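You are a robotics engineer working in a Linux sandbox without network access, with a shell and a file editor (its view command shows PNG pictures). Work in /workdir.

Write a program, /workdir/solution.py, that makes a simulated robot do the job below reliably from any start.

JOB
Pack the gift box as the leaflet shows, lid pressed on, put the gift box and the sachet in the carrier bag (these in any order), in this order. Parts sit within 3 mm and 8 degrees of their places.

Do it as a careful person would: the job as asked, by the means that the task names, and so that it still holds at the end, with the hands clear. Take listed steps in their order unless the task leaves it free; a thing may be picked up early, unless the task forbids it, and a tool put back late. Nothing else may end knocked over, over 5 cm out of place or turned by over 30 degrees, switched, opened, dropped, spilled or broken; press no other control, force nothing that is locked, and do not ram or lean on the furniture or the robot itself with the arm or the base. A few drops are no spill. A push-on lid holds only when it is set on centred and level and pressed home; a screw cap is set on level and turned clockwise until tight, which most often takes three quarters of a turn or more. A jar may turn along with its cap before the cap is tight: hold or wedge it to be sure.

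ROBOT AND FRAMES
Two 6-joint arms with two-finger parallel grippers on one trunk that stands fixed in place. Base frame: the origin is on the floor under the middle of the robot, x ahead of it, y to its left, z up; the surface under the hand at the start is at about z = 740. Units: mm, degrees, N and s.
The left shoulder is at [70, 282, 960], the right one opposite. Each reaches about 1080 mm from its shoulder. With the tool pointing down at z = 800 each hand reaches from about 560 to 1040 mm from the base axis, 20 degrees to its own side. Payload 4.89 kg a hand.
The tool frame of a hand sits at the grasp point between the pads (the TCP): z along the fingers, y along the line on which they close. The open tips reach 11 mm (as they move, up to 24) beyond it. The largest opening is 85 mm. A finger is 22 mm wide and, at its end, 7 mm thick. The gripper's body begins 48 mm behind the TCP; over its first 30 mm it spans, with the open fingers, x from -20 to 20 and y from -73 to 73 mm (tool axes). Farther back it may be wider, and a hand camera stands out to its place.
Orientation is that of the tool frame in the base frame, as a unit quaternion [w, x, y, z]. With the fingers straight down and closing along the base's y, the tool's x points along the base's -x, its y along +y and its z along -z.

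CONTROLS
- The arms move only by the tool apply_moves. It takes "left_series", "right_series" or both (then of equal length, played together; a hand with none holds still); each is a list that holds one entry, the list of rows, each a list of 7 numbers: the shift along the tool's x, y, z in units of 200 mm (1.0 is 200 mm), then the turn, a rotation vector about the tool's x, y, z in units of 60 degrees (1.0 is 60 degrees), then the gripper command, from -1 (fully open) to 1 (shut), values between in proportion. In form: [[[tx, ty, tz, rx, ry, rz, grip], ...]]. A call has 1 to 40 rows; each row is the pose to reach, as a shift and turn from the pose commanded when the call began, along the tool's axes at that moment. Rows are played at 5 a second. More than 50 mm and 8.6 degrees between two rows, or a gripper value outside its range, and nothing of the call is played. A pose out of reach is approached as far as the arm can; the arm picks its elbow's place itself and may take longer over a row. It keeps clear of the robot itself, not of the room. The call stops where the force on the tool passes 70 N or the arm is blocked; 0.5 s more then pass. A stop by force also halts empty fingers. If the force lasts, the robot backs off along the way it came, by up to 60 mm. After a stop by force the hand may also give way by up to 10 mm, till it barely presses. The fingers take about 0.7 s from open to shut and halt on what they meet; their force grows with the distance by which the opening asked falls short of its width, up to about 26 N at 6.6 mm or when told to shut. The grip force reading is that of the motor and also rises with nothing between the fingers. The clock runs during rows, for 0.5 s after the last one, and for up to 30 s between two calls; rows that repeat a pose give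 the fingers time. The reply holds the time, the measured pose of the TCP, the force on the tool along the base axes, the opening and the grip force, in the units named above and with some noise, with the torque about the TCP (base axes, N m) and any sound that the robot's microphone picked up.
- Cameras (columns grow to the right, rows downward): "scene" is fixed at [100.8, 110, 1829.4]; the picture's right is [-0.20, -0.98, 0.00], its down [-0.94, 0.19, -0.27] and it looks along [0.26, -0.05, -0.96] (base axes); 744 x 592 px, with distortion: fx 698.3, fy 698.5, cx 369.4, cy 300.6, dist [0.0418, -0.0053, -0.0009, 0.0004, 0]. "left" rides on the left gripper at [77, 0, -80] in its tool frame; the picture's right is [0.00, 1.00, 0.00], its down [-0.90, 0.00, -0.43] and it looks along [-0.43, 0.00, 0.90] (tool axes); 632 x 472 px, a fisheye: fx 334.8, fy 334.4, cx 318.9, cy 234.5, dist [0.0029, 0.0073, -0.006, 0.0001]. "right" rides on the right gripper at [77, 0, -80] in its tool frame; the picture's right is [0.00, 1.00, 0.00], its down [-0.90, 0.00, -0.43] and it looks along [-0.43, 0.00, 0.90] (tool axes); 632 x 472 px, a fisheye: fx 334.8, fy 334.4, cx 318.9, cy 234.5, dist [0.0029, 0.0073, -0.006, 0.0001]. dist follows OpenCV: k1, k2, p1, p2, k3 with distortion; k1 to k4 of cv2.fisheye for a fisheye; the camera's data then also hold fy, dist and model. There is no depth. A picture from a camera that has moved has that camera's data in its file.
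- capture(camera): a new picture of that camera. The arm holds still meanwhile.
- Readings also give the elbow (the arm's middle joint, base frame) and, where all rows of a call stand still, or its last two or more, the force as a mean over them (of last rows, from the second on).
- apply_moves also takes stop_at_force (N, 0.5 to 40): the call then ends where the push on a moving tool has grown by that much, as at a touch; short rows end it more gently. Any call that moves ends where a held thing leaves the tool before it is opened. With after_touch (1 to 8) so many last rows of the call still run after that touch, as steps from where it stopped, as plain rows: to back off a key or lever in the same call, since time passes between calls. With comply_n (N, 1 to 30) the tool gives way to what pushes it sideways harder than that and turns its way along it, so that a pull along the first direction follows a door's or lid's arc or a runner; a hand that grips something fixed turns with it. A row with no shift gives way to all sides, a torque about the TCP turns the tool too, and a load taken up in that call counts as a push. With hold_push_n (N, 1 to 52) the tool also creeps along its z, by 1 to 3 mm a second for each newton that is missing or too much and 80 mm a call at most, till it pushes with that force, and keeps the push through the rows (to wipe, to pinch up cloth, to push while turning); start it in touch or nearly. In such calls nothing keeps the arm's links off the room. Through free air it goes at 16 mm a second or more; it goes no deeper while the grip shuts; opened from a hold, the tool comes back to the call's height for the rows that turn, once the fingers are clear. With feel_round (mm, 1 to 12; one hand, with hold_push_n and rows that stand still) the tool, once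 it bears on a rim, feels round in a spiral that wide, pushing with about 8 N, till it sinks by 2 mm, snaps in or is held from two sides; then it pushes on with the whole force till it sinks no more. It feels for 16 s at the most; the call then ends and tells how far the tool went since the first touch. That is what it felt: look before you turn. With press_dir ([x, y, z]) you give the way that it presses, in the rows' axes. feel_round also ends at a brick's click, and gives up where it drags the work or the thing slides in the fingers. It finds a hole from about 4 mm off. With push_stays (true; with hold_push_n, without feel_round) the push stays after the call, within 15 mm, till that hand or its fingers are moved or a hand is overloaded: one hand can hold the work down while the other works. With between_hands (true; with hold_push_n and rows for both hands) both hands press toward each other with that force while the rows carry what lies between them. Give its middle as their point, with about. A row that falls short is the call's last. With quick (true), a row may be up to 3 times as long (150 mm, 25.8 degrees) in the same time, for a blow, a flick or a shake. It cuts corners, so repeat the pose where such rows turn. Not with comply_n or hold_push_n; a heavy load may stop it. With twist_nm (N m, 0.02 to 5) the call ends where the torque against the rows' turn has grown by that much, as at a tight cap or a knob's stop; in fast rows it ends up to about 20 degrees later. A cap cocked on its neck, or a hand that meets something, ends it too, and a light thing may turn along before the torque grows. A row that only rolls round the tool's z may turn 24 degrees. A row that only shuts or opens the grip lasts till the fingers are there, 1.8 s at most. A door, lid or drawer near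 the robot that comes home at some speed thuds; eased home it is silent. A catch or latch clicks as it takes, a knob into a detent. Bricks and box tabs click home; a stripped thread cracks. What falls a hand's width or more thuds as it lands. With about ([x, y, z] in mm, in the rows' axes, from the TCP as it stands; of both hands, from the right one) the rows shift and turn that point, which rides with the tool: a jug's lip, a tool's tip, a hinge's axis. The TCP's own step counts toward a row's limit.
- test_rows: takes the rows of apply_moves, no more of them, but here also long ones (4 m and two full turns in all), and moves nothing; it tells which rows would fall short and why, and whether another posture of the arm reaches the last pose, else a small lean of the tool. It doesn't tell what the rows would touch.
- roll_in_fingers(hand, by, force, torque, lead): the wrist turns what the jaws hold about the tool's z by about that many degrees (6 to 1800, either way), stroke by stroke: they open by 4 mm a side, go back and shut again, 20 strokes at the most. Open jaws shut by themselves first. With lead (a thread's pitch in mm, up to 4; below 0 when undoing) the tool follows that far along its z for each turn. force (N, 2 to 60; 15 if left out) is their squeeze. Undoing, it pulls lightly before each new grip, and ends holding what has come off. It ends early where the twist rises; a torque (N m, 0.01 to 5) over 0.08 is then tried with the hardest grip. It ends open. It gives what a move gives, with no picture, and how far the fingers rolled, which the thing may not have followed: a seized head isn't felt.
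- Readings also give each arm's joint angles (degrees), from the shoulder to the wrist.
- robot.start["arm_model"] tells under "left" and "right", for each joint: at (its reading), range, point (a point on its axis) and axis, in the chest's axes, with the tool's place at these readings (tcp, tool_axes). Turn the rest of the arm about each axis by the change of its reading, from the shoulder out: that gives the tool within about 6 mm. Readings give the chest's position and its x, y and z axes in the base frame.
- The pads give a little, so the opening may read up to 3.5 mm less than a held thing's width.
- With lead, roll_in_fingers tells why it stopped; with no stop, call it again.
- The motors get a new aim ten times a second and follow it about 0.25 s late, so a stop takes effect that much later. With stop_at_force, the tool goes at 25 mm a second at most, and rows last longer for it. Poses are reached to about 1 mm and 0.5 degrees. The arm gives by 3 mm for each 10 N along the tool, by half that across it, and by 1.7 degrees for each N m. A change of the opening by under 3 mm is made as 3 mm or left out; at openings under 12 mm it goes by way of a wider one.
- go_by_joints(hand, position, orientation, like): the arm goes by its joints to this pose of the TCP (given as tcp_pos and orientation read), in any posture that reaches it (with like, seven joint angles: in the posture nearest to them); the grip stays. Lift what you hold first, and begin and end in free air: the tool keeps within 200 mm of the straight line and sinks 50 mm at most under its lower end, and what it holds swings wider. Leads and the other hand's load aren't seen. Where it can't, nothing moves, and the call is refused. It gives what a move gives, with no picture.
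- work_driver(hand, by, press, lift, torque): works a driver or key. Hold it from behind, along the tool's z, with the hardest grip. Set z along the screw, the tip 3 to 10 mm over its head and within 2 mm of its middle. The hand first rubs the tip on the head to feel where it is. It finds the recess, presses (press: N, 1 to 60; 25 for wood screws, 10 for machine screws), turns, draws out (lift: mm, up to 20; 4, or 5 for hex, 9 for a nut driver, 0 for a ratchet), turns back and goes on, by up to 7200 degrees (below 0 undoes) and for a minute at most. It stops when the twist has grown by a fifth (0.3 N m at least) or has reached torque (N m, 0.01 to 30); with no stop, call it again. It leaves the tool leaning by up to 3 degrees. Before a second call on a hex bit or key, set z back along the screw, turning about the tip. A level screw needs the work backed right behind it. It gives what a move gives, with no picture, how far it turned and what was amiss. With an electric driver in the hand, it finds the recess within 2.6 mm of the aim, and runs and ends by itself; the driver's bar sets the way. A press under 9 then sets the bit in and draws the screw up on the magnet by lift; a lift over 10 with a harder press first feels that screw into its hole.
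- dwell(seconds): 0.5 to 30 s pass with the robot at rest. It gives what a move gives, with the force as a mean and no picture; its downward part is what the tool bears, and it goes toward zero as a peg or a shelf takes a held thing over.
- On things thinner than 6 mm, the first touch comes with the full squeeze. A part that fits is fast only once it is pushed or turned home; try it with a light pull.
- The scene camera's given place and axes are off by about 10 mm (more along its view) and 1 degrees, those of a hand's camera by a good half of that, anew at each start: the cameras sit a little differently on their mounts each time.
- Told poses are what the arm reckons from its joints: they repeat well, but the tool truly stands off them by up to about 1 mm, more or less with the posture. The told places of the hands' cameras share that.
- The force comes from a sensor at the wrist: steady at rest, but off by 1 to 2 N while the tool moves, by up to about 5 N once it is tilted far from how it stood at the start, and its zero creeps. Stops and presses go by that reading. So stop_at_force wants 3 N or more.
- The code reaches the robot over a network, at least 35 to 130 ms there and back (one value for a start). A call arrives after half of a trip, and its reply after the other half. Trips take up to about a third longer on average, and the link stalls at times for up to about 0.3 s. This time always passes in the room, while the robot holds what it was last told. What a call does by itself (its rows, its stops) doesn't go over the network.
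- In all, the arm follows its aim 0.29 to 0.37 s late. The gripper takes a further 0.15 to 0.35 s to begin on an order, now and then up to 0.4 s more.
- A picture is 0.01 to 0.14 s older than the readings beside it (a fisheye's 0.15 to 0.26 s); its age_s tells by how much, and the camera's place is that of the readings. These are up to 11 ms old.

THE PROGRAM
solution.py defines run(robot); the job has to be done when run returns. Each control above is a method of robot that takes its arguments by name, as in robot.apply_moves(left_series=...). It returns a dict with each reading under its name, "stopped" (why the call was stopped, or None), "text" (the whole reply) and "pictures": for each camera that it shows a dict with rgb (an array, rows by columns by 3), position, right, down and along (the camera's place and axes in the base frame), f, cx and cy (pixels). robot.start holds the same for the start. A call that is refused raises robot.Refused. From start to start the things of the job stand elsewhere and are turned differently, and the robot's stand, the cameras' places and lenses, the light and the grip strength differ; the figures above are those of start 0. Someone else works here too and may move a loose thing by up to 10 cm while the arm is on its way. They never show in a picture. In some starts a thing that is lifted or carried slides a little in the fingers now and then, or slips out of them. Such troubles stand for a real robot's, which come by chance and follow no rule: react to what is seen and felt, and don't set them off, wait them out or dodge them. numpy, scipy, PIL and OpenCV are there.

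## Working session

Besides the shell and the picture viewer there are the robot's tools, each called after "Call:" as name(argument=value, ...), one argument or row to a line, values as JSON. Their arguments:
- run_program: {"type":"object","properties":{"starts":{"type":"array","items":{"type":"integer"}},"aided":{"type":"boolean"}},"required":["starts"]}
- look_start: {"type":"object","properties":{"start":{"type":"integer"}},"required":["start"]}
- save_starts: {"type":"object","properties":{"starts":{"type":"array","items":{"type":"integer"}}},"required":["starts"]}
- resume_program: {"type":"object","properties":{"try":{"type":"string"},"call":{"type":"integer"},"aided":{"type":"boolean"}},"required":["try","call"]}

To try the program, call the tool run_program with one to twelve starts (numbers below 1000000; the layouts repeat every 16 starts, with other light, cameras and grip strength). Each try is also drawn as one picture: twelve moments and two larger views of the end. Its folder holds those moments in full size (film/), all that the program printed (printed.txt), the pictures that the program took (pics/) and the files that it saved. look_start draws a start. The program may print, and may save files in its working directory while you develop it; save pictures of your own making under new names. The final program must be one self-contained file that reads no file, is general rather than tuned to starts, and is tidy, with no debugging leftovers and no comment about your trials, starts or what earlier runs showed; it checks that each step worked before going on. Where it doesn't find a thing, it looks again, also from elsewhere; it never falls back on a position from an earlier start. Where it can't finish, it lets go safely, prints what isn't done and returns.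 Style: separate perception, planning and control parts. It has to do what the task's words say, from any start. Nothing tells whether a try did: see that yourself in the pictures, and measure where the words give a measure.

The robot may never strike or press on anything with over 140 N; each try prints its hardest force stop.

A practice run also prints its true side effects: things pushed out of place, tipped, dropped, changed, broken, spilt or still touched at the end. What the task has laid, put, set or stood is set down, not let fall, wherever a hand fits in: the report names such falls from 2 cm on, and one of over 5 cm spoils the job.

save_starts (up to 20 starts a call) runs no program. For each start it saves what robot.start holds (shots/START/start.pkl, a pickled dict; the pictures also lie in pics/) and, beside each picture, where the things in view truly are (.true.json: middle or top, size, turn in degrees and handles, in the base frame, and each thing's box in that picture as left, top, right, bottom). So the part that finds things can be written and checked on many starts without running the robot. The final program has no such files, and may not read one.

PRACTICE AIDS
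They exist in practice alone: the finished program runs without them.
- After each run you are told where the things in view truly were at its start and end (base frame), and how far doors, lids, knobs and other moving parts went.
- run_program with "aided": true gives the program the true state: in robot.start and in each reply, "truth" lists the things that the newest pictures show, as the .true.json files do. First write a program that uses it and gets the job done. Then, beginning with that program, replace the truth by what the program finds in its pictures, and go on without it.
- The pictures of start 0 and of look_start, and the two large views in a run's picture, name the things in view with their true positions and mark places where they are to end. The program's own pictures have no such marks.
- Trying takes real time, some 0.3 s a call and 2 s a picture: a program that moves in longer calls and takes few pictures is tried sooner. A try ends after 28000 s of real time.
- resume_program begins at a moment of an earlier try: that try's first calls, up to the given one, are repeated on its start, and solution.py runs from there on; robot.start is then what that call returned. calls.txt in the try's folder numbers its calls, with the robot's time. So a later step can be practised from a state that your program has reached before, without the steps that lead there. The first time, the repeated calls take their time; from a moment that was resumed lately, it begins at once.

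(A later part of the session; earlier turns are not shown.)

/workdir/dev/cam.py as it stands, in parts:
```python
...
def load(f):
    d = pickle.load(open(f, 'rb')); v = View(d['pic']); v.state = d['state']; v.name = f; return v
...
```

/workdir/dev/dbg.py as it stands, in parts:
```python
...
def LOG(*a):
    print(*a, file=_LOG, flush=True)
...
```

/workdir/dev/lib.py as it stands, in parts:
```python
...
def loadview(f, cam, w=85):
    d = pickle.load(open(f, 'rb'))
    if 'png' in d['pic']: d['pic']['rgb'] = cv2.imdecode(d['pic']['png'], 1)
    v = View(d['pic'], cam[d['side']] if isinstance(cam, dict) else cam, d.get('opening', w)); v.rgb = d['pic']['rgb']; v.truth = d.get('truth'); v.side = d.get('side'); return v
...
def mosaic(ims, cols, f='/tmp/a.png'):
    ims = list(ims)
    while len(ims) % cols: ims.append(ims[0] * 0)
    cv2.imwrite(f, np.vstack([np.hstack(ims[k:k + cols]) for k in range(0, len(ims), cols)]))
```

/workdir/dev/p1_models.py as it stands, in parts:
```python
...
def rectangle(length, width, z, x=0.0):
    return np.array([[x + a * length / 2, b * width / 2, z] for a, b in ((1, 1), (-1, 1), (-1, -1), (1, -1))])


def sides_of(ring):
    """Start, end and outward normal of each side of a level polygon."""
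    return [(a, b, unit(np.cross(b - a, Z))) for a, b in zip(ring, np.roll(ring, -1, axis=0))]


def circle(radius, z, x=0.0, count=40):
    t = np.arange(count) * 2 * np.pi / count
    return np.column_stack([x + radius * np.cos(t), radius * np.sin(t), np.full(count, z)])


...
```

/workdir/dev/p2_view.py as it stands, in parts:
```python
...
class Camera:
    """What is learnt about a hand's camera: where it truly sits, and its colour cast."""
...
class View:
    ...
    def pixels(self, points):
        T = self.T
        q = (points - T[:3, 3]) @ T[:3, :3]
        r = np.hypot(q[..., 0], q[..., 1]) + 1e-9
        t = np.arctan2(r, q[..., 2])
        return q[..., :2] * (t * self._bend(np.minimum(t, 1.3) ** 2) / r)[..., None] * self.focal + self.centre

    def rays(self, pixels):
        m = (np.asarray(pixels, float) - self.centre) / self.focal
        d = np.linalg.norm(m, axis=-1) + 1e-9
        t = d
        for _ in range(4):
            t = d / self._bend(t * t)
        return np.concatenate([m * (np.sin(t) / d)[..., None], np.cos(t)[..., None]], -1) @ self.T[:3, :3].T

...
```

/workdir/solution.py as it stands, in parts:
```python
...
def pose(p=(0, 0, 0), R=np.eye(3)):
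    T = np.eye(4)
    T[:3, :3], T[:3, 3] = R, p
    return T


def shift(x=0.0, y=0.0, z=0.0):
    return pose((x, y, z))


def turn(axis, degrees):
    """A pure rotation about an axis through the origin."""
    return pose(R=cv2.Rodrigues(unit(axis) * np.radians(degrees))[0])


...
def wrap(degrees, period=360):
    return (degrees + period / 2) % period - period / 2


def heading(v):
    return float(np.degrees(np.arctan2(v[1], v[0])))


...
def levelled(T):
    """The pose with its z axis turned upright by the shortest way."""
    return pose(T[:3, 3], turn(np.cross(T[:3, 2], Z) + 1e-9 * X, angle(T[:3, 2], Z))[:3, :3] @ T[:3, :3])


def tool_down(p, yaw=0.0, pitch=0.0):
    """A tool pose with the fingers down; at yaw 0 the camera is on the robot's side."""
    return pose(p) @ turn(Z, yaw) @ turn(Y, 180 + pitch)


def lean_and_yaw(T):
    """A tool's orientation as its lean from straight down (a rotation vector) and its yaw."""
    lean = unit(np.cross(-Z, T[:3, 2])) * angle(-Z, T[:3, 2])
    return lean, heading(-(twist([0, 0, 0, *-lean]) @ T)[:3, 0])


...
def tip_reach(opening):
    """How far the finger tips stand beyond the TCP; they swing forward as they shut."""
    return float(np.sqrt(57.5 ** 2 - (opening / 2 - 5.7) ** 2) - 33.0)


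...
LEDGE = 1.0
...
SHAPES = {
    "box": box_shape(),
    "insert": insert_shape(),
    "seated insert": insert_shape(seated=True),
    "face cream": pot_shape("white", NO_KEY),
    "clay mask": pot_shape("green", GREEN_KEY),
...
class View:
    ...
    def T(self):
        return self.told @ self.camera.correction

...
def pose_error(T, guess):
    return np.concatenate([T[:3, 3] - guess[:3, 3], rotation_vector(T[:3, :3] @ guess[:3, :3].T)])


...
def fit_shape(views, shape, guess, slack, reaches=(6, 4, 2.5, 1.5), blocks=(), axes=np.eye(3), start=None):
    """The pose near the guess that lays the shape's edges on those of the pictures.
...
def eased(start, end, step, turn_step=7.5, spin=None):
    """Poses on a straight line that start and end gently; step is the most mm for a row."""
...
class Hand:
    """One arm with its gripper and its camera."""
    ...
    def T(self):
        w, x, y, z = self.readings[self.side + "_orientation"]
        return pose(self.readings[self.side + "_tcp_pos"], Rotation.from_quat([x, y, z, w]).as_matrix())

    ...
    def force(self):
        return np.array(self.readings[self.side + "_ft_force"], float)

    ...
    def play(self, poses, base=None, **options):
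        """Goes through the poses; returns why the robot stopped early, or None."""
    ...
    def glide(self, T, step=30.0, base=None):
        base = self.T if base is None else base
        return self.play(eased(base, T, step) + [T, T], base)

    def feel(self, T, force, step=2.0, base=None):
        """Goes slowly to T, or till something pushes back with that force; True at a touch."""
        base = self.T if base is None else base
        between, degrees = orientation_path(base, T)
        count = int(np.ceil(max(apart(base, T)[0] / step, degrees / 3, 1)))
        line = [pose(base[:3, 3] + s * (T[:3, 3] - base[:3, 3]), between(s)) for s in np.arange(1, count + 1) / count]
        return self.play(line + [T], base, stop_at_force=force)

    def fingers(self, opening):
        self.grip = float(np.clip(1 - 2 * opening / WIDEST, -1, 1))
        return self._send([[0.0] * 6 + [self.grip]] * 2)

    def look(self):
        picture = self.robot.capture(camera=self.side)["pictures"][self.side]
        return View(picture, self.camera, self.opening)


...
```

```bash
cd /workdir; grep -v "^#[0-9]* t\|capture" runs/005_start3/log.txt | cut -c1-130; tail -32 runs/005_start3/log.txt | cut -c1-260
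```

```text
cal [ 0.84  1.22 -5.23 -0.05 -0.15 -0.44] [0.97 0.94 0.93 0.96 0.97] [ 504.28 -122.56  757.38] [ 601.83 -103.64  754.21]
cal [-4.41 -4.44  6.18 -0.58 -0.35 -0.03] [0.97 0.93 0.92 0.95 0.95] [ 503.7  -122.14  757.77] [ 601.29 -103.21  754.95]
insert hover [ 504.11 -122.16  757.91] 0.9153938121724957
insert near [ 504.11 -122.18  757.96] 0.8803690400285664 [  0.78  -0.78 -91.71]
insert held [-0.16  0.02 -0.67  0.16 -0.27  0.42] 0.7433698237221844 [0.11 0.16 0.13 0.17 0.32 0.12]
insert held [0.02 0.05 0.02 0.01 0.06 0.08] 0.682413268095243
box seen [-0.07  0.03 -0.03 -0.01 -0.07 -0.02] 0.946344661099393 153 [0.14 0.29 0.32 0.29 0.27 0.13]
insert held [ 0.41 -0.05 -0.08 -0.13  0.89  0.02] 0.6262181566294408
box seen [ 0.11  0.08 -0.01  0.04 -0.01  0.05] 0.8903418213585821 136 [0.19 0.47 0.37 0.28 0.26 0.15]
err [-0.1  -0.67  0.58  0.12  0.15  0.05]
err [ 0.8  -0.27 -0.32 -0.35 -0.05  0.04]
insert seated [0.4  0.43 0.38 0.12 0.15 0.05] stopped in row 12 (left hand): the force on the tool changed by as much as was asked
insert check [ 0.37 -0.09  0.28 -0.18 -0.06  0.05] 0.9326557404790113
face cream hover [387.78  38.72 767.46] 0.8223412789282327
face cream near [387.42  38.86 768.15] 0.8233496028431576 [-0.01 -0.01 48.61]
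face cream held [-0.04 -0.31 -0.69 -0.02 -0.32 -0.02] 0.8889204861557428 [0.32 0.12 0.39 0.39 0.47 1.  ]
face cream held [ 0.08 -0.02 -0.    0.16  0.22 -0.02] 0.7935442902804702
insert seen [-0.3   0.43  0.02  0.04 -0.01 -0.01] 0.8795455894316082 133 [0.28 0.37 0.4  0.21 0.29 0.23]
face cream held [ 0.07  0.04 -0.05 -0.13  0.06 -0.02] 0.7824813147107047
insert seen [ 0.11 -0.04  0.11  0.    0.    0.04] 0.8930350097804658 171 [0.14 0.44 0.34 0.19 0.28 0.12]
err [ 0.35 -0.33 -0.36 -0.02  0.11 -0.38]
err [ 0.35 -0.33  0.54  0.06  0.18  0.11]
face cream seated [-0.45 -0.23  1.44 -0.1   0.02  0.11] stopped in row 16 (left hand): the force on the tool changed by as much as
face cream check [ 0.53 -0.32  0.74  1.08 -0.79 -0.01] 0.7060217043661264
clay mask hover [529.55 159.87 767.04] 0.7831187462999593
clay mask near [529.1  159.92 768.03] 0.7977090696462055 [-0.06 -0.53 29.25]
clay mask held [ 0.38  0.    0.17  0.07 -0.5  -0.  ] 0.8798354489738242 [0.33 0.12 0.39 0.39 0.48 1.  ]
clay mask held [-0.29  0.03  0.76 -0.    1.34  0.01] 0.7290440936168031
insert seen [-0.13  0.15  0.12  0.03 -0.02 -0.06] 0.8793598665485753 77 [0.25 0.41 0.45 0.29 0.3  0.28]
clay mask held [-0.    0.03  0.2  -0.01  0.36 -0.01] 0.6588123996294093
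insert seen [ 0.1  -0.17 -0.06 -0.05  0.02  0.05] 0.9047381205497091 123 [0.14 0.47 0.34 0.2  0.29 0.13]
err [ 0.4  -0.57 -0.63  0.4   0.08  0.03]
err [ 0.4  -0.37  0.27 -0.09 -0.08  0.03]
clay mask seated [-0.4   0.03  0.87 -0.09 -0.08  0.03] stopped in row 16 (left hand): the force on the tool changed by as much as 
clay mask check [0.16 0.06 0.39 0.66 0.09 0.04] 0.6233120858392147
night cream hover [443.35  99.19 766.3 ] 0.644361213044186
night cream near [442.48  99.51 767.6 ] 0.6695912957894025 [  -0.23    0.32 -102.1 ]
night cream held [-0.12 -0.07 -0.04 -0.36 -0.09  0.01] 0.8259116322867316 [0.34 0.12 0.45 0.4  0.51 1.  ]
night cream held [-0.32  0.07  0.6  -0.15  0.34  0.  ] 0.590524459586946
insert seen [-0.18 -0.35  0.09 -0.   -0.01 -0.1 ] 0.9047804200846871 115 [0.12 0.26 0.42 0.29 0.3  0.13]
night cream held [-0.35 -0.01  0.33  0.01 -0.18  0.  ] 0.5764997404831216
insert seen [ 0.48 -0.2  -0.07 -0.02  0.01  0.03] 0.9351427619766031 69 [0.13 0.21 0.37 0.28 0.3  0.14]
err [ 0.3  -0.93  0.02  0.02  0.23  0.11]
err [ 0.1  -0.03 -0.18  0.02  0.23  0.11]
night cream seated [ 0.1   0.07  0.12  0.1   0.14 -0.38] stopped in row 16 (left hand): the force on the tool changed by as much a
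night cream check [-0.24  0.21 -0.29  0.46 -0.17 -0.01] 0.47128698709463757
soap hover [598.89  65.89 766.58] 0.9393901567186475
soap near [598.92  65.84 766.5 ] 0.9363518964960459 [ 0.54 -0.84 64.12]
soap held [-0.42 -0.31  0.31  0.14  1.96 -0.03] 0.8074385306879643 [0.64 0.2  0.8  0.78 0.94 0.75]
soap held [-0.11 -0.09  0.35  0.02  0.02  0.07] 0.7840698643697838
insert seen [ 0.12  0.32  0.02  0.01  0.   -0.03] 0.8627158847900049 134 [0.36 0.28 0.45 0.29 0.3  0.32]
soap held [-0.14  0.02  0.18  0.03  0.41 -0.04] 0.799834005265192
insert seen [-0.06  0.17 -0.14  0.03 -0.    0.05] 0.8855093138076164 106 [0.24 0.3  0.41 0.27 0.29 0.2 ]
err [-0.27 -0.33 -0.44 -0.05  0.04  0.44]
err [-0.27 -0.33 -0.44 -0.05  0.06 -0.13]
soap seated [-0.07 -0.03 -0.74 -0.05  0.06 -0.13] stopped in row 17 (left hand): the force on the tool changed by as much as was a
soap check [ 0.53 -0.2   0.98 -0.22  0.69  0.05] 0.5733956123389975
tag hover [503.16  22.21 766.03] 0.884805489281128
tag near [502.96  22.72 766.21] 0.8830218608611359 [  0.83   1.38 -92.02]
tag held [ 0.83 -0.09  0.09  0.27  0.27  0.08] 0.5684143437518837 [2.06 0.2  1.46 0.48 4.63 0.79]
tag held [ 0.37 -0.08  0.03  0.17  0.25 -0.  ] 0.8988250192879635
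insert seen [-0.26 -0.35 -0.09 -0.01  0.01  0.09] 0.6225803698852439 125 [0.32 0.22 0.43 0.27 0.3  0.26]
tag held [-0.12 -0.05 -0.01  0.14 -0.86  0.14] 0.9282604346484155
insert seen [ 0.05 -0.1   0.08  0.03 -0.   -0.06] 0.45505358556439646 97 [0.4  0.24 0.42 0.27 0.29 0.43]
err [-0.09 -0.85 -0.29  0.08 -0.12 -0.  ]
err [-0.39  0.25  0.01  0.08 -0.12 -0.  ]
tag seated [-0.09 -0.05  0.61  0.08 -0.12 -0.  ] stopped in row 17 (left hand): the force on the tool changed by as much as was as
tag check [-2.51  0.85  0.57 -0.1   0.46 -0.41] 0.7661285575049417
lid hover [ 382.04 -150.21  767.35] 0.9375834844977274
lid near [ 382.08 -150.17  767.47] 0.9478390540145161 [  -0.37    0.44 -102.19]
lid held [-0.09  0.35  2.    0.27  0.07 -0.02] 0.7337921927574401 [0.18 0.18 0.26 0.95 0.21 0.08]
lid held [ 0.09  0.01  0.13 -0.03  0.52 -0.06] 0.6296253577179994
insert seen [-0.13  0.05  0.02 -0.    0.   -0.08] 0.7955012105758554 14 [0.43 0.96 0.48 0.3  0.3  0.39]
lid held [-0.11  0.09  3.01  0.15  0.54  0.07] 0.6134739674759743
insert seen [ 0.33 -0.04 -0.03  0.    0.    0.  ] 0.8354946961009039 16 [0.38 0.99 0.49 0.3  0.3  0.35]
err [ 0.46 -0.66  0.05  0.26  0.23  0.21]
err [ 0.46 -0.56 -0.05 -0.24  0.1   0.12]
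lid seated [-0.34  0.64 -0.45 -0.25 -0.06  0.21] stopped in row 25 (left hand): the force on the tool changed by as much as was as
lid pushed [ 0.66  0.64 -2.35 -0.39  0.27  0.12]
lid pushed [ 1.26 -0.56 -7.05 -0.58 -0.2   0.12]
lid check [-0.17  1.01 -0.99 -0.06 -0.24 -0.19] 0.9403975806286317
real 269
#158 t292.6 left  [384.6, -140.4, 789.2] F [-0.1, -0.7, 0.5] w 57.0 21.6  
#159 t294.7 left  [384.7, -140.5, 833.6] F [-0.3, 0.0, 0.4] w 57.0 21.8  
#160 capture left
lid held [-0.09  0.35  2.    0.27  0.07 -0.02] 0.7337921927574401 [0.18 0.18 0.26 0.95 0.21 0.08]
#161 t298.9 left  [676.1, -101.4, 870.7] F [0.1, -1.2, 1.2] w 57.0 20.9  
#162 capture left
lid held [ 0.09  0.01  0.13 -0.03  0.52 -0.06] 0.6296253577179994
insert seen [-0.13  0.05  0.02 -0.    0.   -0.08] 0.7955012105758554 14 [0.43 0.96 0.48 0.3  0.3  0.39]
#163 t300.8 left  [641.8, -97.5, 849.4] F [0.3, -0.4, 0.1] w 57.0 21.4  
#164 capture left
lid held [-0.11  0.09  3.01  0.15  0.54  0.07] 0.6134739674759743
insert seen [ 0.33 -0.04 -0.03  0.    0.    0.  ] 0.8354946961009039 16 [0.38 0.99 0.49 0.3  0.3  0.35]
#165 t302.9 left  [602.9, -92.9, 846.5] F [0.2, 0.0, 0.5] w 57.0 21.1  
err [ 0.46 -0.66  0.05  0.26  0.23  0.21]
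#166 t304.2 left  [602.9, -92.8, 846.4] F [0.2, -0.7, 0.3] w 57.0 20.8  
err [ 0.46 -0.56 -0.05 -0.24  0.1   0.12]
#167 t309.8 left {'stop_at_force': 5} [602.1, -91.6, 803.0] F [-0.3, -0.8, 2.3] w 58.1 22.3 stopped in row 25 (left hand): the force on the tool changed by as much as was asked; the commanded pose now lies on the row's line, as far along as the tool got ["stop
lid seated [-0.34  0.64 -0.45 -0.25 -0.06  0.21] stopped in row 25 (left hand): the force on the tool changed by as much as was asked; the commanded pose now lies on the row's line, as far along as the tool got
#168 capture left
#169 t312.6 left {'hold_push_n': 15} [603.1, -91.6, 801.1] F [-0.5, 2.0, 15.2] w 58.1 22.2  ['heard: snap']
lid pushed [ 0.66  0.64 -2.35 -0.39  0.27  0.12]
#170 t315.2 left {'hold_push_n': 28} [603.7, -92.8, 796.4] F [-1.6, 1.1, 24.7] w 58.1 22.0  
lid pushed [ 1.26 -0.56 -7.05 -0.58 -0.2   0.12]
#171 t317.1 left  [603.8, -92.5, 795.5] F [0.3, -0.8, 1.9] w 68.5 0.1  
#172 t319.4 left  [601.8, -90.1, 843.5] F [-0.5, -0.5, 0.0] w 68.5 0.0  
#173 t320.4 left  [601.8, -90.1, 843.5] F [-0.7, -0.7, -0.2] w 71.8 0.0  
#174 capture left
lid check [-0.17  1.01 -0.99 -0.06 -0.24 -0.19] 0.9403975806286317
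#175 t326.4 left  [380.3, 418.6, 1052.9] F [0.3, -0.9, 0.3] w 71.8 0.2  
#176 t330.5 right  [400.1, -100.0, 1050.4] F [-0.5, 0.3, 0.8] w 85.1 0.1  
#177 capture right
real 269
```

View /workdir/runs/005_start3/film.png

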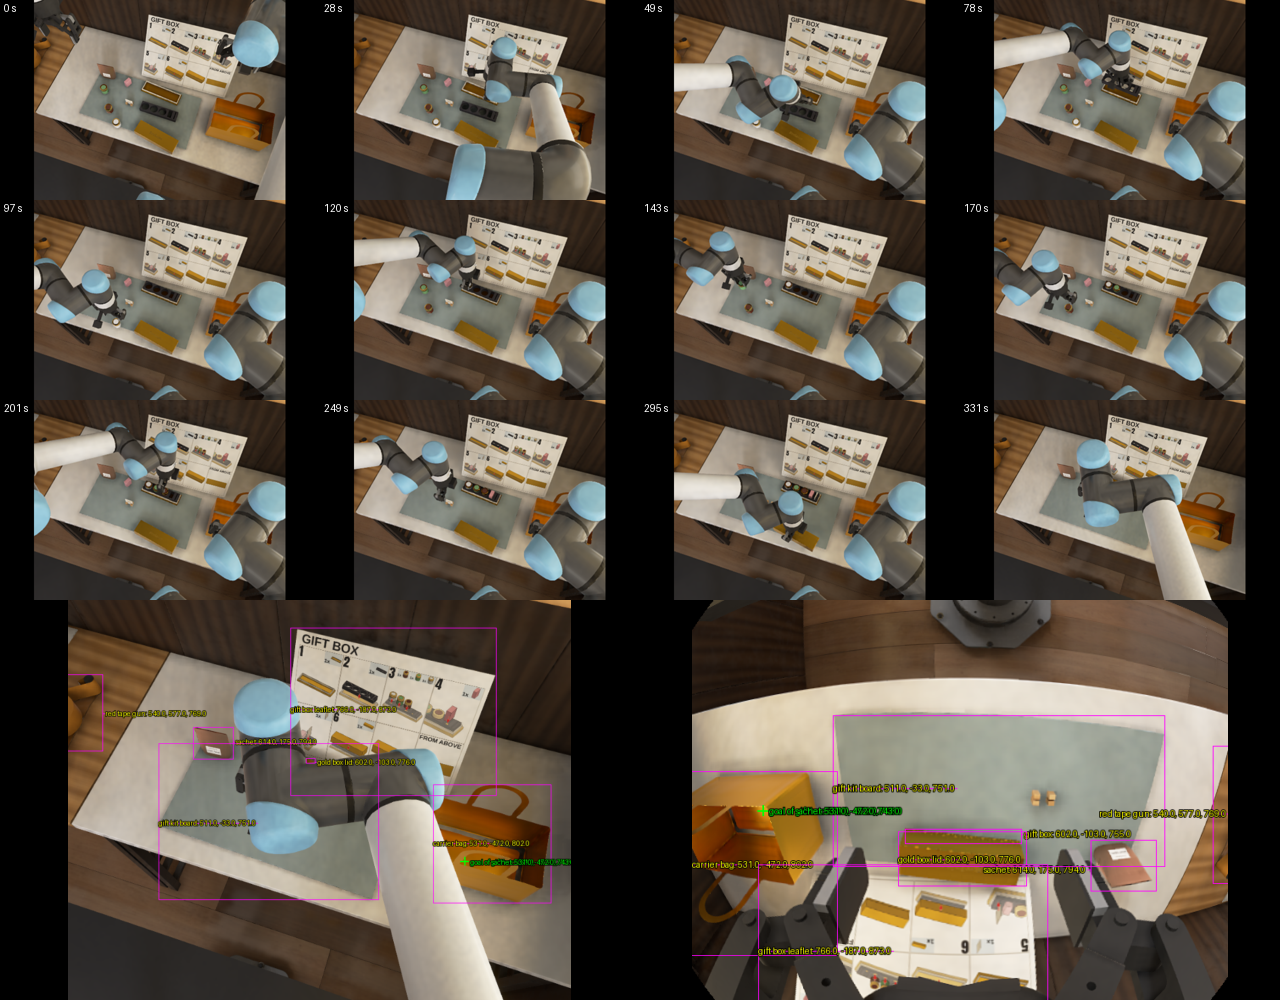

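```bash
cd /workdir
cat > dev/mech2.py <<'E'

def run(robot):
    rd = {k: v for k, v in robot.start.items() if k != 'pictures'}
    L, R = Hand(robot, 'left', rd), Hand(robot, 'right', rd)
    W, L.camera.correction, R.camera.correction = _pk.load(open('/workdir/runs/005_start3/state.pkl', 'rb'))
    L.camera.margin = R.camera.margin = 2
    def go(h, T, top=900):
        a = h.T.copy(); a[2, 3] = max(a[2, 3], top); b = T.copy(); b[2, 3] = max(T[2, 3], top)
        spin = lean_and_yaw(T)[1] - lean_and_yaw(a)[1]
        h.play(eased(h.T, a, 40) + eased(a, b, 45, spin=spin) + eased(b, T, 35) + [T, T])
    bag = np.array([531., -472, 743])
    go(R, tool_down((bag[0], bag[1] + 77, 1020), -90, 20), 1020); R.look()
    lid = levelled(W['lid'])
    yaw = wrap(heading(lid[:3, 0]) + 90, 180) - 90
    G = tool_down((*lid[:2, 3], 775 + tip_reach(58)), yaw)
    R.fingers(76); go(R, shift(z=60) @ G, 1000); R.look(); R.feel(G, 6, 4); R.fingers(0)
    robot.dwell(seconds=1)
    R.glide(shift(z=30) @ G, 10); robot.dwell(seconds=1); R.look()
    go(R, tool_down((bag[0], bag[1] + 12, 1040), -90), 1040); R.look()
    for z in range(1000, 770, -15):
        st = R.feel(tool_down((bag[0], bag[1] + 12, z), -90), 5, 5)
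        if st or z in (940, 880, 820): R.look()
        if st: break
    R.fingers(66); R.look()
    for z in range(0, 240, 40):
        st = R.feel(shift(z=40) @ R.T, 5, 5)
    R.look()
E
cat dev/p[0-6]*_*.py dev/mech2.py dev/dbg.py > solution.py
```

```text
(no output)
```

Call:
resume_program(
  try="005_start3",
  call=176,
  aided=true,
)

```text
start 3: the program ran to its end; ended at 403 s after 42 calls; force stops 0; side effects: gs bag was pushed out of place; gs bag is still touched; gs mask does not stay where it was left; gs cream does not stay where it was left; picture: runs/006_start3/film.png
truly, at the start (base frame, mm): gift box middle [601.0, -104.0, 755.0], turned 83.0 degrees; black box insert middle [504.0, -123.0, 758.0], turned -92.0 degrees; mini face cream pot middle [388.0, 38.0, 766.0], turned 48.0 degrees; mini clay mask pot middle [530.0, 159.0, 766.0], turned 30.0 degrees; mini night cream pot middle [443.0, 99.0, 766.0], turned -102.0 degrees; pink guest soap middle [599.0, 65.0, 766.0], turned 64.0 degrees; small thank-you tag middle [503.0, 22.0, 766.0], turned -92.0 degrees; gold box lid middle [382.0, -151.0, 767.0], turned -102.0 degrees; carrier bag middle [531.0, -472.0, 802.0]; sachet middle [614.0, 175.0, 794.0], turned -86.0 degrees
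truly, at the end (base frame, mm): gift box middle [610.0, -469.0, 832.0], turned 87.0 degrees; black box insert middle [600.0, -468.0, 831.0], turned -93.0 degrees; mini face cream pot middle [596.0, -402.0, 834.0], turned -98.0 degrees; mini clay mask pot middle [594.0, -445.0, 831.0], turned -95.0 degrees; mini night cream pot middle [592.0, -487.0, 828.0], turned 67.0 degrees; pink guest soap middle [591.0, -522.0, 826.0], turned 88.0 degrees; small thank-you tag middle [590.0, -544.0, 825.0], turned -135.0 degrees; gold box lid middle [589.0, -468.0, 832.0], turned -93.0 degrees; carrier bag middle [592.0, -473.0, 881.0]; sachet middle [614.0, 175.0, 794.0], turned -86.0 degrees; red tape gun middle [540.0, 577.0, 769.0], turned 10.0 degrees; gift box leaflet middle [766.0, -187.0, 873.0], turned -90.0 degrees
```

```bash
cd /workdir; cut -c1-220 runs/006_start3/log.txt
```

```text
#1 t336.4 right  [532.2, -395.0, 1019.5] F [0.9, -0.1, 1.5] w 85.1 0.1  
#2 capture right
#3 t337.9 right  [532.2, -394.9, 1019.5] F [0.9, -0.1, 1.4] w 75.8 0.0  
#4 t342.8 right  [601.4, -102.6, 853.9] F [0.6, 0.1, 0.5] w 76.2 0.0  
#5 capture right
#6 t346.8 right {'stop_at_force': 6} [602.4, -102.9, 794.5] F [0.2, 0.2, 0.5] w 76.2 0.1  
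#7 t349.0 right  [602.2, -102.7, 794.7] F [-0.1, 0.1, 0.0] w 58.5 21.2  
#8 t350.6 right {'seconds': 1} [602.2, -102.7, 794.7] F [0.0, 0.3, 0.2] w 58.5 22.1  
#9 t352.7 right  [602.9, -102.7, 824.4] F [0.1, 0.3, -2.3] w 58.5 21.6  
#10 t354.2 right {'seconds': 1} [602.9, -102.7, 824.4] F [0.1, 0.2, -2.4] w 58.5 21.1  
#11 capture right
#12 t360.0 right  [532.7, -460.5, 1040.5] F [-0.2, 0.4, -2.6] w 58.5 20.9  
#13 capture right
#14 t362.8 right {'stop_at_force': 5} [531.4, -459.8, 999.7] F [-0.1, 0.0, -2.1] w 58.5 21.4  
#15 t364.3 right {'stop_at_force': 5} [530.6, -460.2, 985.1] F [-0.2, 0.3, -1.6] w 58.5 21.6  
#16 t365.9 right {'stop_at_force': 5} [530.8, -460.1, 969.5] F [0.0, 0.5, -2.6] w 58.5 22.0  
#17 t367.4 right {'stop_at_force': 5} [531.0, -459.5, 955.5] F [-0.4, -0.3, -2.5] w 58.5 21.7  
#18 t369.1 right {'stop_at_force': 5} [531.3, -460.3, 940.1] F [-0.5, 0.8, -2.2] w 58.5 21.7  
#19 capture right
#20 t370.8 right {'stop_at_force': 5} [531.3, -459.9, 925.3] F [-0.3, 0.5, -2.6] w 58.5 21.7  
#21 t372.5 right {'stop_at_force': 5} [530.6, -460.6, 910.0] F [-0.3, 0.6, -1.6] w 58.5 21.9  
#22 t374.2 right {'stop_at_force': 5} [531.4, -459.3, 893.9] F [-0.1, 0.4, -2.1] w 58.5 21.2  
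#23 t375.6 right {'stop_at_force': 5} [530.6, -459.9, 880.8] F [-0.2, 0.1, -2.4] w 58.5 21.4  
#24 capture right
#25 t377.4 right {'stop_at_force': 5} [530.8, -459.9, 865.2] F [-0.2, 0.4, -1.8] w 58.5 21.7  
#26 t379.1 right {'stop_at_force': 5} [530.6, -459.9, 849.5] F [0.2, 0.3, -2.0] w 58.5 22.1  
#27 t380.5 right {'stop_at_force': 5} [531.5, -459.7, 835.1] F [0.3, 0.4, -2.1] w 58.5 22.4  
#28 t382.2 right {'stop_at_force': 5} [531.1, -460.3, 820.3] F [-0.2, 0.2, -2.0] w 58.5 22.0  
#29 capture right
#30 t384.0 right {'stop_at_force': 5} [530.9, -460.0, 804.9] F [-0.3, 0.0, -2.6] w 58.5 21.4  
#31 t385.4 right {'stop_at_force': 5} [531.1, -460.3, 790.2] F [-0.1, 0.3, -2.1] w 58.5 21.6  
#32 t386.5 right {'stop_at_force': 5} [531.4, -460.5, 789.1] F [-0.1, -0.2, -1.3] w 58.5 21.7 stopped in row 2 (right hand): the force on the tool changed by as much as was asked; the commanded pose now lies on the row's
#33 capture right
#34 t387.9 right  [531.4, -460.6, 789.3] F [-0.2, -0.3, 0.1] w 66.2 0.0  
#35 capture right
#36 t390.6 right {'stop_at_force': 5} [531.1, -460.4, 828.7] F [-0.3, 0.1, 0.3] w 66.2 0.0  
#37 t393.1 right {'stop_at_force': 5} [531.4, -460.0, 868.9] F [-0.2, 0.0, -0.2] w 66.2 0.1  
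#38 t395.6 right {'stop_at_force': 5} [531.7, -459.7, 908.4] F [-0.1, 0.5, -1.3] w 65.9 0.0  
#39 t398.0 right {'stop_at_force': 5} [531.2, -460.1, 948.5] F [-0.3, 0.4, -1.8] w 65.9 0.1  
#40 t400.5 right {'stop_at_force': 5} [531.3, -459.8, 987.9] F [-0.2, 0.4, -2.5] w 65.9 0.1  
#41 t403.2 right {'stop_at_force': 5} [531.6, -460.0, 1028.2] F [-0.8, 0.1, -2.5] w 65.9 0.0  
#42 capture right
real 343
```

View /workdir/runs/006_start3/film.png

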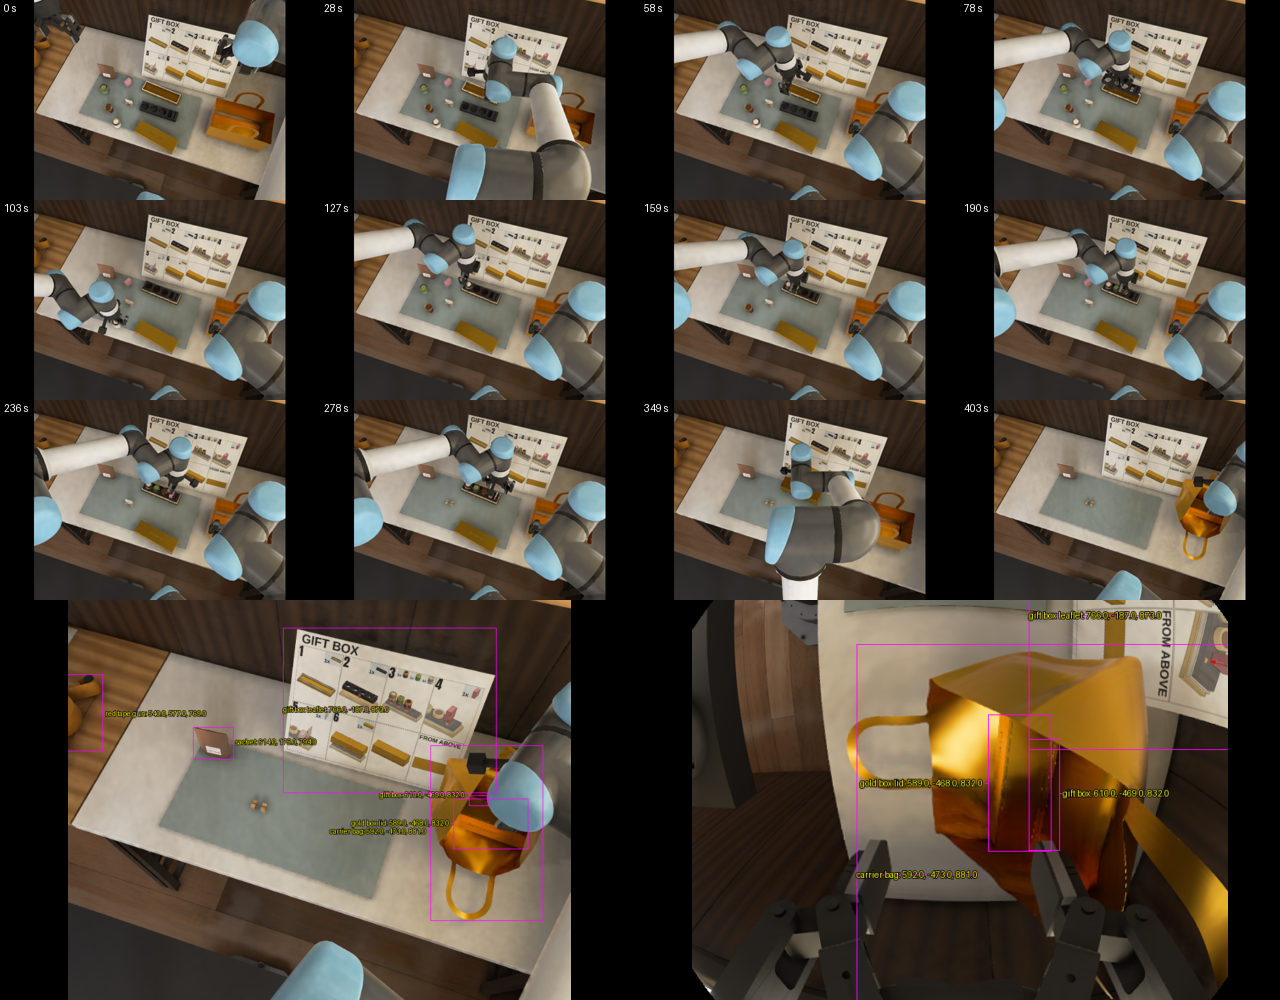

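```bash
cd /workdir; cat > /tmp/t2.py <<'E'
exec(open('/workdir/dev/lib.py').read())
ims=[]
for n in (2,13,19,24,29,35):
    v=loadview(f'runs/006_start3/v{n:03d}.pkl',Camera()); ims.append(v.rgb[...,::-1])
mosaic(ims,3)
E
python3 /tmp/t2.py; ls runs/006_start3/film
```

```text
00_0s.png
01_28s.png
02_58s.png
03_78s.png
04_103s.png
05_127s.png
06_159s.png
07_190s.png
08_236s.png
09_278s.png
10_349s.png
11_403s.png
```

View /tmp/a.png

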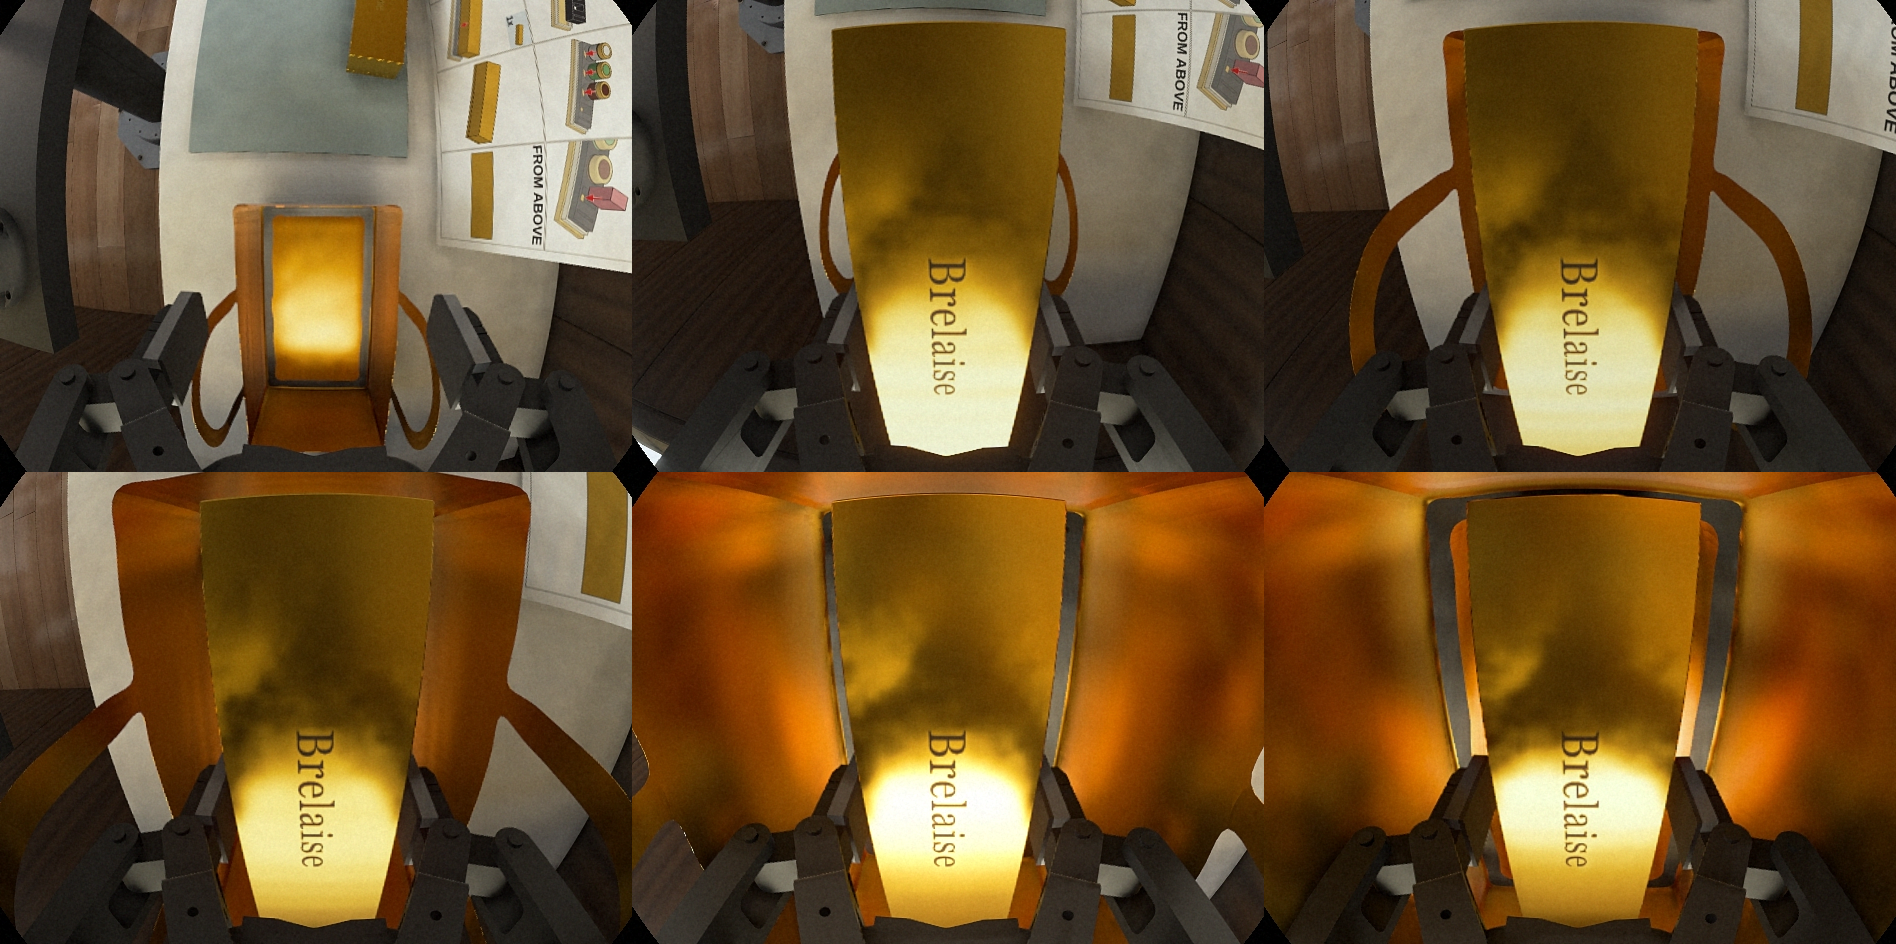

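```bash
cd /workdir
cat > /tmp/t3.py <<'E'
exec(open('/workdir/dev/lib.py').read())
W, cl, cr = pickle.load(open('runs/005_start3/state.pkl','rb'))
cam=Camera(cr,margin=2)
bag=np.array([531.,-472,0])
def tri(v,uv,z):
    r=v.rays(np.array(uv,float)); e=v.T[:3,3]; return e+r*((z-e[2])/r[2])
V=[loadview(f'runs/006_start3/v{n:03d}.pkl',cam) for n in (2,13,19,24)]
ims=[]
for v in V:
    im=cv2.resize(v.rgb[...,::-1].copy(),None,fx=1.5,fy=1.5,interpolation=cv2.INTER_CUBIC)
    pts=[]
    for z in (864,741):
        R=rectangle(130,235,z)
        for a,b,_ in sides_of(R): pts+=list(np.linspace(a,b,20))
    for sx in (-65,65):
        for t in np.linspace(0,np.pi,20): pts.append([sx,57*np.cos(t),915+57*np.sin(t)])
    for uv in v.pixels(np.array(pts)+bag): cv2.circle(im,tuple(int(x) for x in (uv+.5)*1.5),1,(255,255,0),-1)
    ims.append(im)
mosaic(ims,2)
E
python3 /tmp/t3.py
```

```text
(no output)
```

View /tmp/a.png

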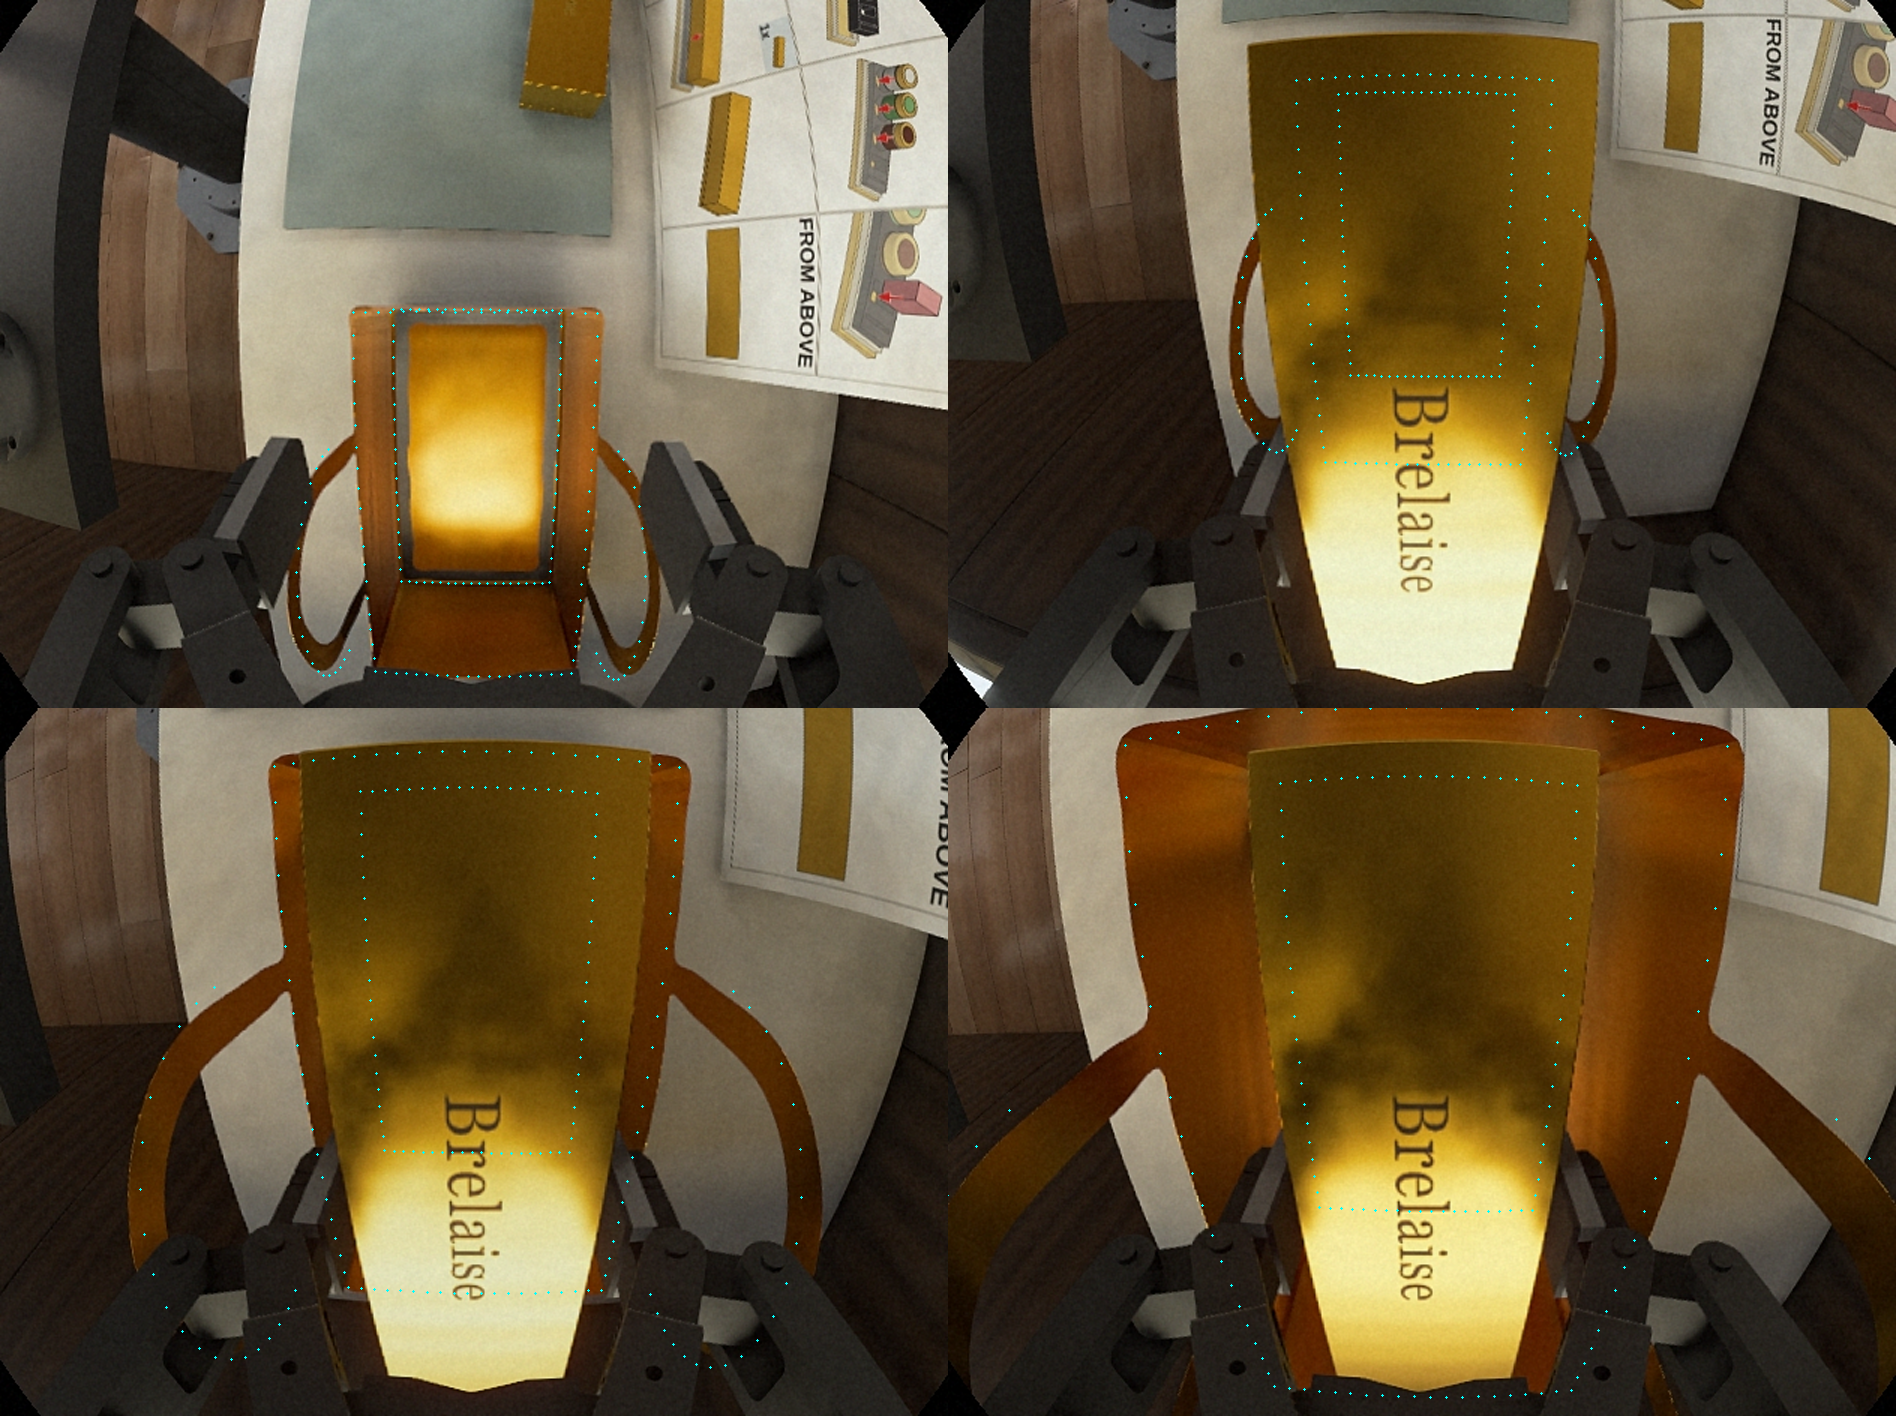

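```bash
cd /workdir; python3 - <<'E'
s=open('dev/mech2.py').read()
i=s.index("    go(R, tool_down((bag[0], bag[1] + 12, 1040)")
s=s[:i]+"""    go(R, tool_down((bag[0], bag[1] - 17, 1000), -90), 1040)
    R.glide(tool_down((bag[0], bag[1] - 17, 880), -90), 15)
    R.feel(tool_down((bag[0], bag[1] - 17, 780), -90), 5, 4)
    R.fingers(65); R.glide(shift(z=32) @ R.T, 10); R.fingers(0); R.look()
    for dx in (0, 3, 6):
        R.glide(tool_down((bag[0] + dx, bag[1], 870), -90), 10)
        for z in (890, 905, 920, 935):
            R.glide(tool_down((bag[0] + dx, bag[1], z), -90), 10)
            if R.force[2] < -0.8: LOG('HOOK', dx); break
        R.glide(tool_down((bag[0], bag[1], 860), -90), 10)
    R.glide(tool_down((bag[0], bag[1], 1000), -90), 10); R.look()
    S = pose((614, 175, 793.5)) @ turn(Z, -86)
    G = tool_down((614, 175, 831 + tip_reach(2)), -86)
    R.fingers(40); go(R, shift(z=60) @ G, 1000); v = R.look()
    f = fit_shape([v], SHAPES['sachet'], S, [5, 5, 1.5, 2, 2, 4], (10, 6, 4, 2.5, 1.5)); LOG('sachet', pose_error(f.T, S), f.support)
    R.feel(G, 6, 4); R.fingers(0); R.glide(shift(z=40) @ G, 10); R.look()
    goal = tool_down((bag[0], bag[1] + 98, G[2, 3] - 3), 0)
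    go(R, shift(z=140) @ goal, 1000); R.look()
    R.glide(shift(z=60) @ goal, 15); R.look()
    R.feel(shift(z=-8) @ goal, 3, 3); R.look()
    R.fingers(20); R.glide(shift(z=60) @ R.T, 10); R.glide(shift(z=80) @ R.T, 20)
    go(R, tool_down((bag[0], bag[1] - 40, 1020), 90, 20), 1020); R.fingers(85); R.look()
"""
open('dev/mech2.py','w').write(s)
E
cat dev/p[0-6]*_*.py dev/mech2.py dev/dbg.py > solution.py
```

```text
(no output)
```

Call:
resume_program(
  try="005_start3",
  call=176,
  aided=true,
)

```text
start 3: the program ran to its end; ended at 464 s after 57 calls; force stops 0; side effects: none; picture: runs/007_start3/film.png
truly, at the start (base frame, mm): gift box middle [601.0, -104.0, 755.0], turned 83.0 degrees; black box insert middle [504.0, -123.0, 758.0], turned -92.0 degrees; mini face cream pot middle [388.0, 38.0, 766.0], turned 48.0 degrees; mini clay mask pot middle [530.0, 159.0, 766.0], turned 30.0 degrees; mini night cream pot middle [443.0, 99.0, 766.0], turned -102.0 degrees; pink guest soap middle [599.0, 65.0, 766.0], turned 64.0 degrees; small thank-you tag middle [503.0, 22.0, 766.0], turned -92.0 degrees; gold box lid middle [382.0, -151.0, 767.0], turned -102.0 degrees; carrier bag middle [531.0, -472.0, 802.0]; sachet middle [614.0, 175.0, 794.0], turned -86.0 degrees
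truly, at the end (base frame, mm): gift box middle [531.0, -489.0, 749.0], turned 90.0 degrees; gold box lid middle [531.0, -489.0, 770.0], turned -90.0 degrees; carrier bag middle [533.0, -473.0, 802.0]; sachet middle [569.0, -134.0, 794.0], turned -36.0 degrees; red tape gun middle [540.0, 577.0, 769.0], turned 10.0 degrees; gift box leaflet middle [766.0, -187.0, 873.0], turned -90.0 degrees
```

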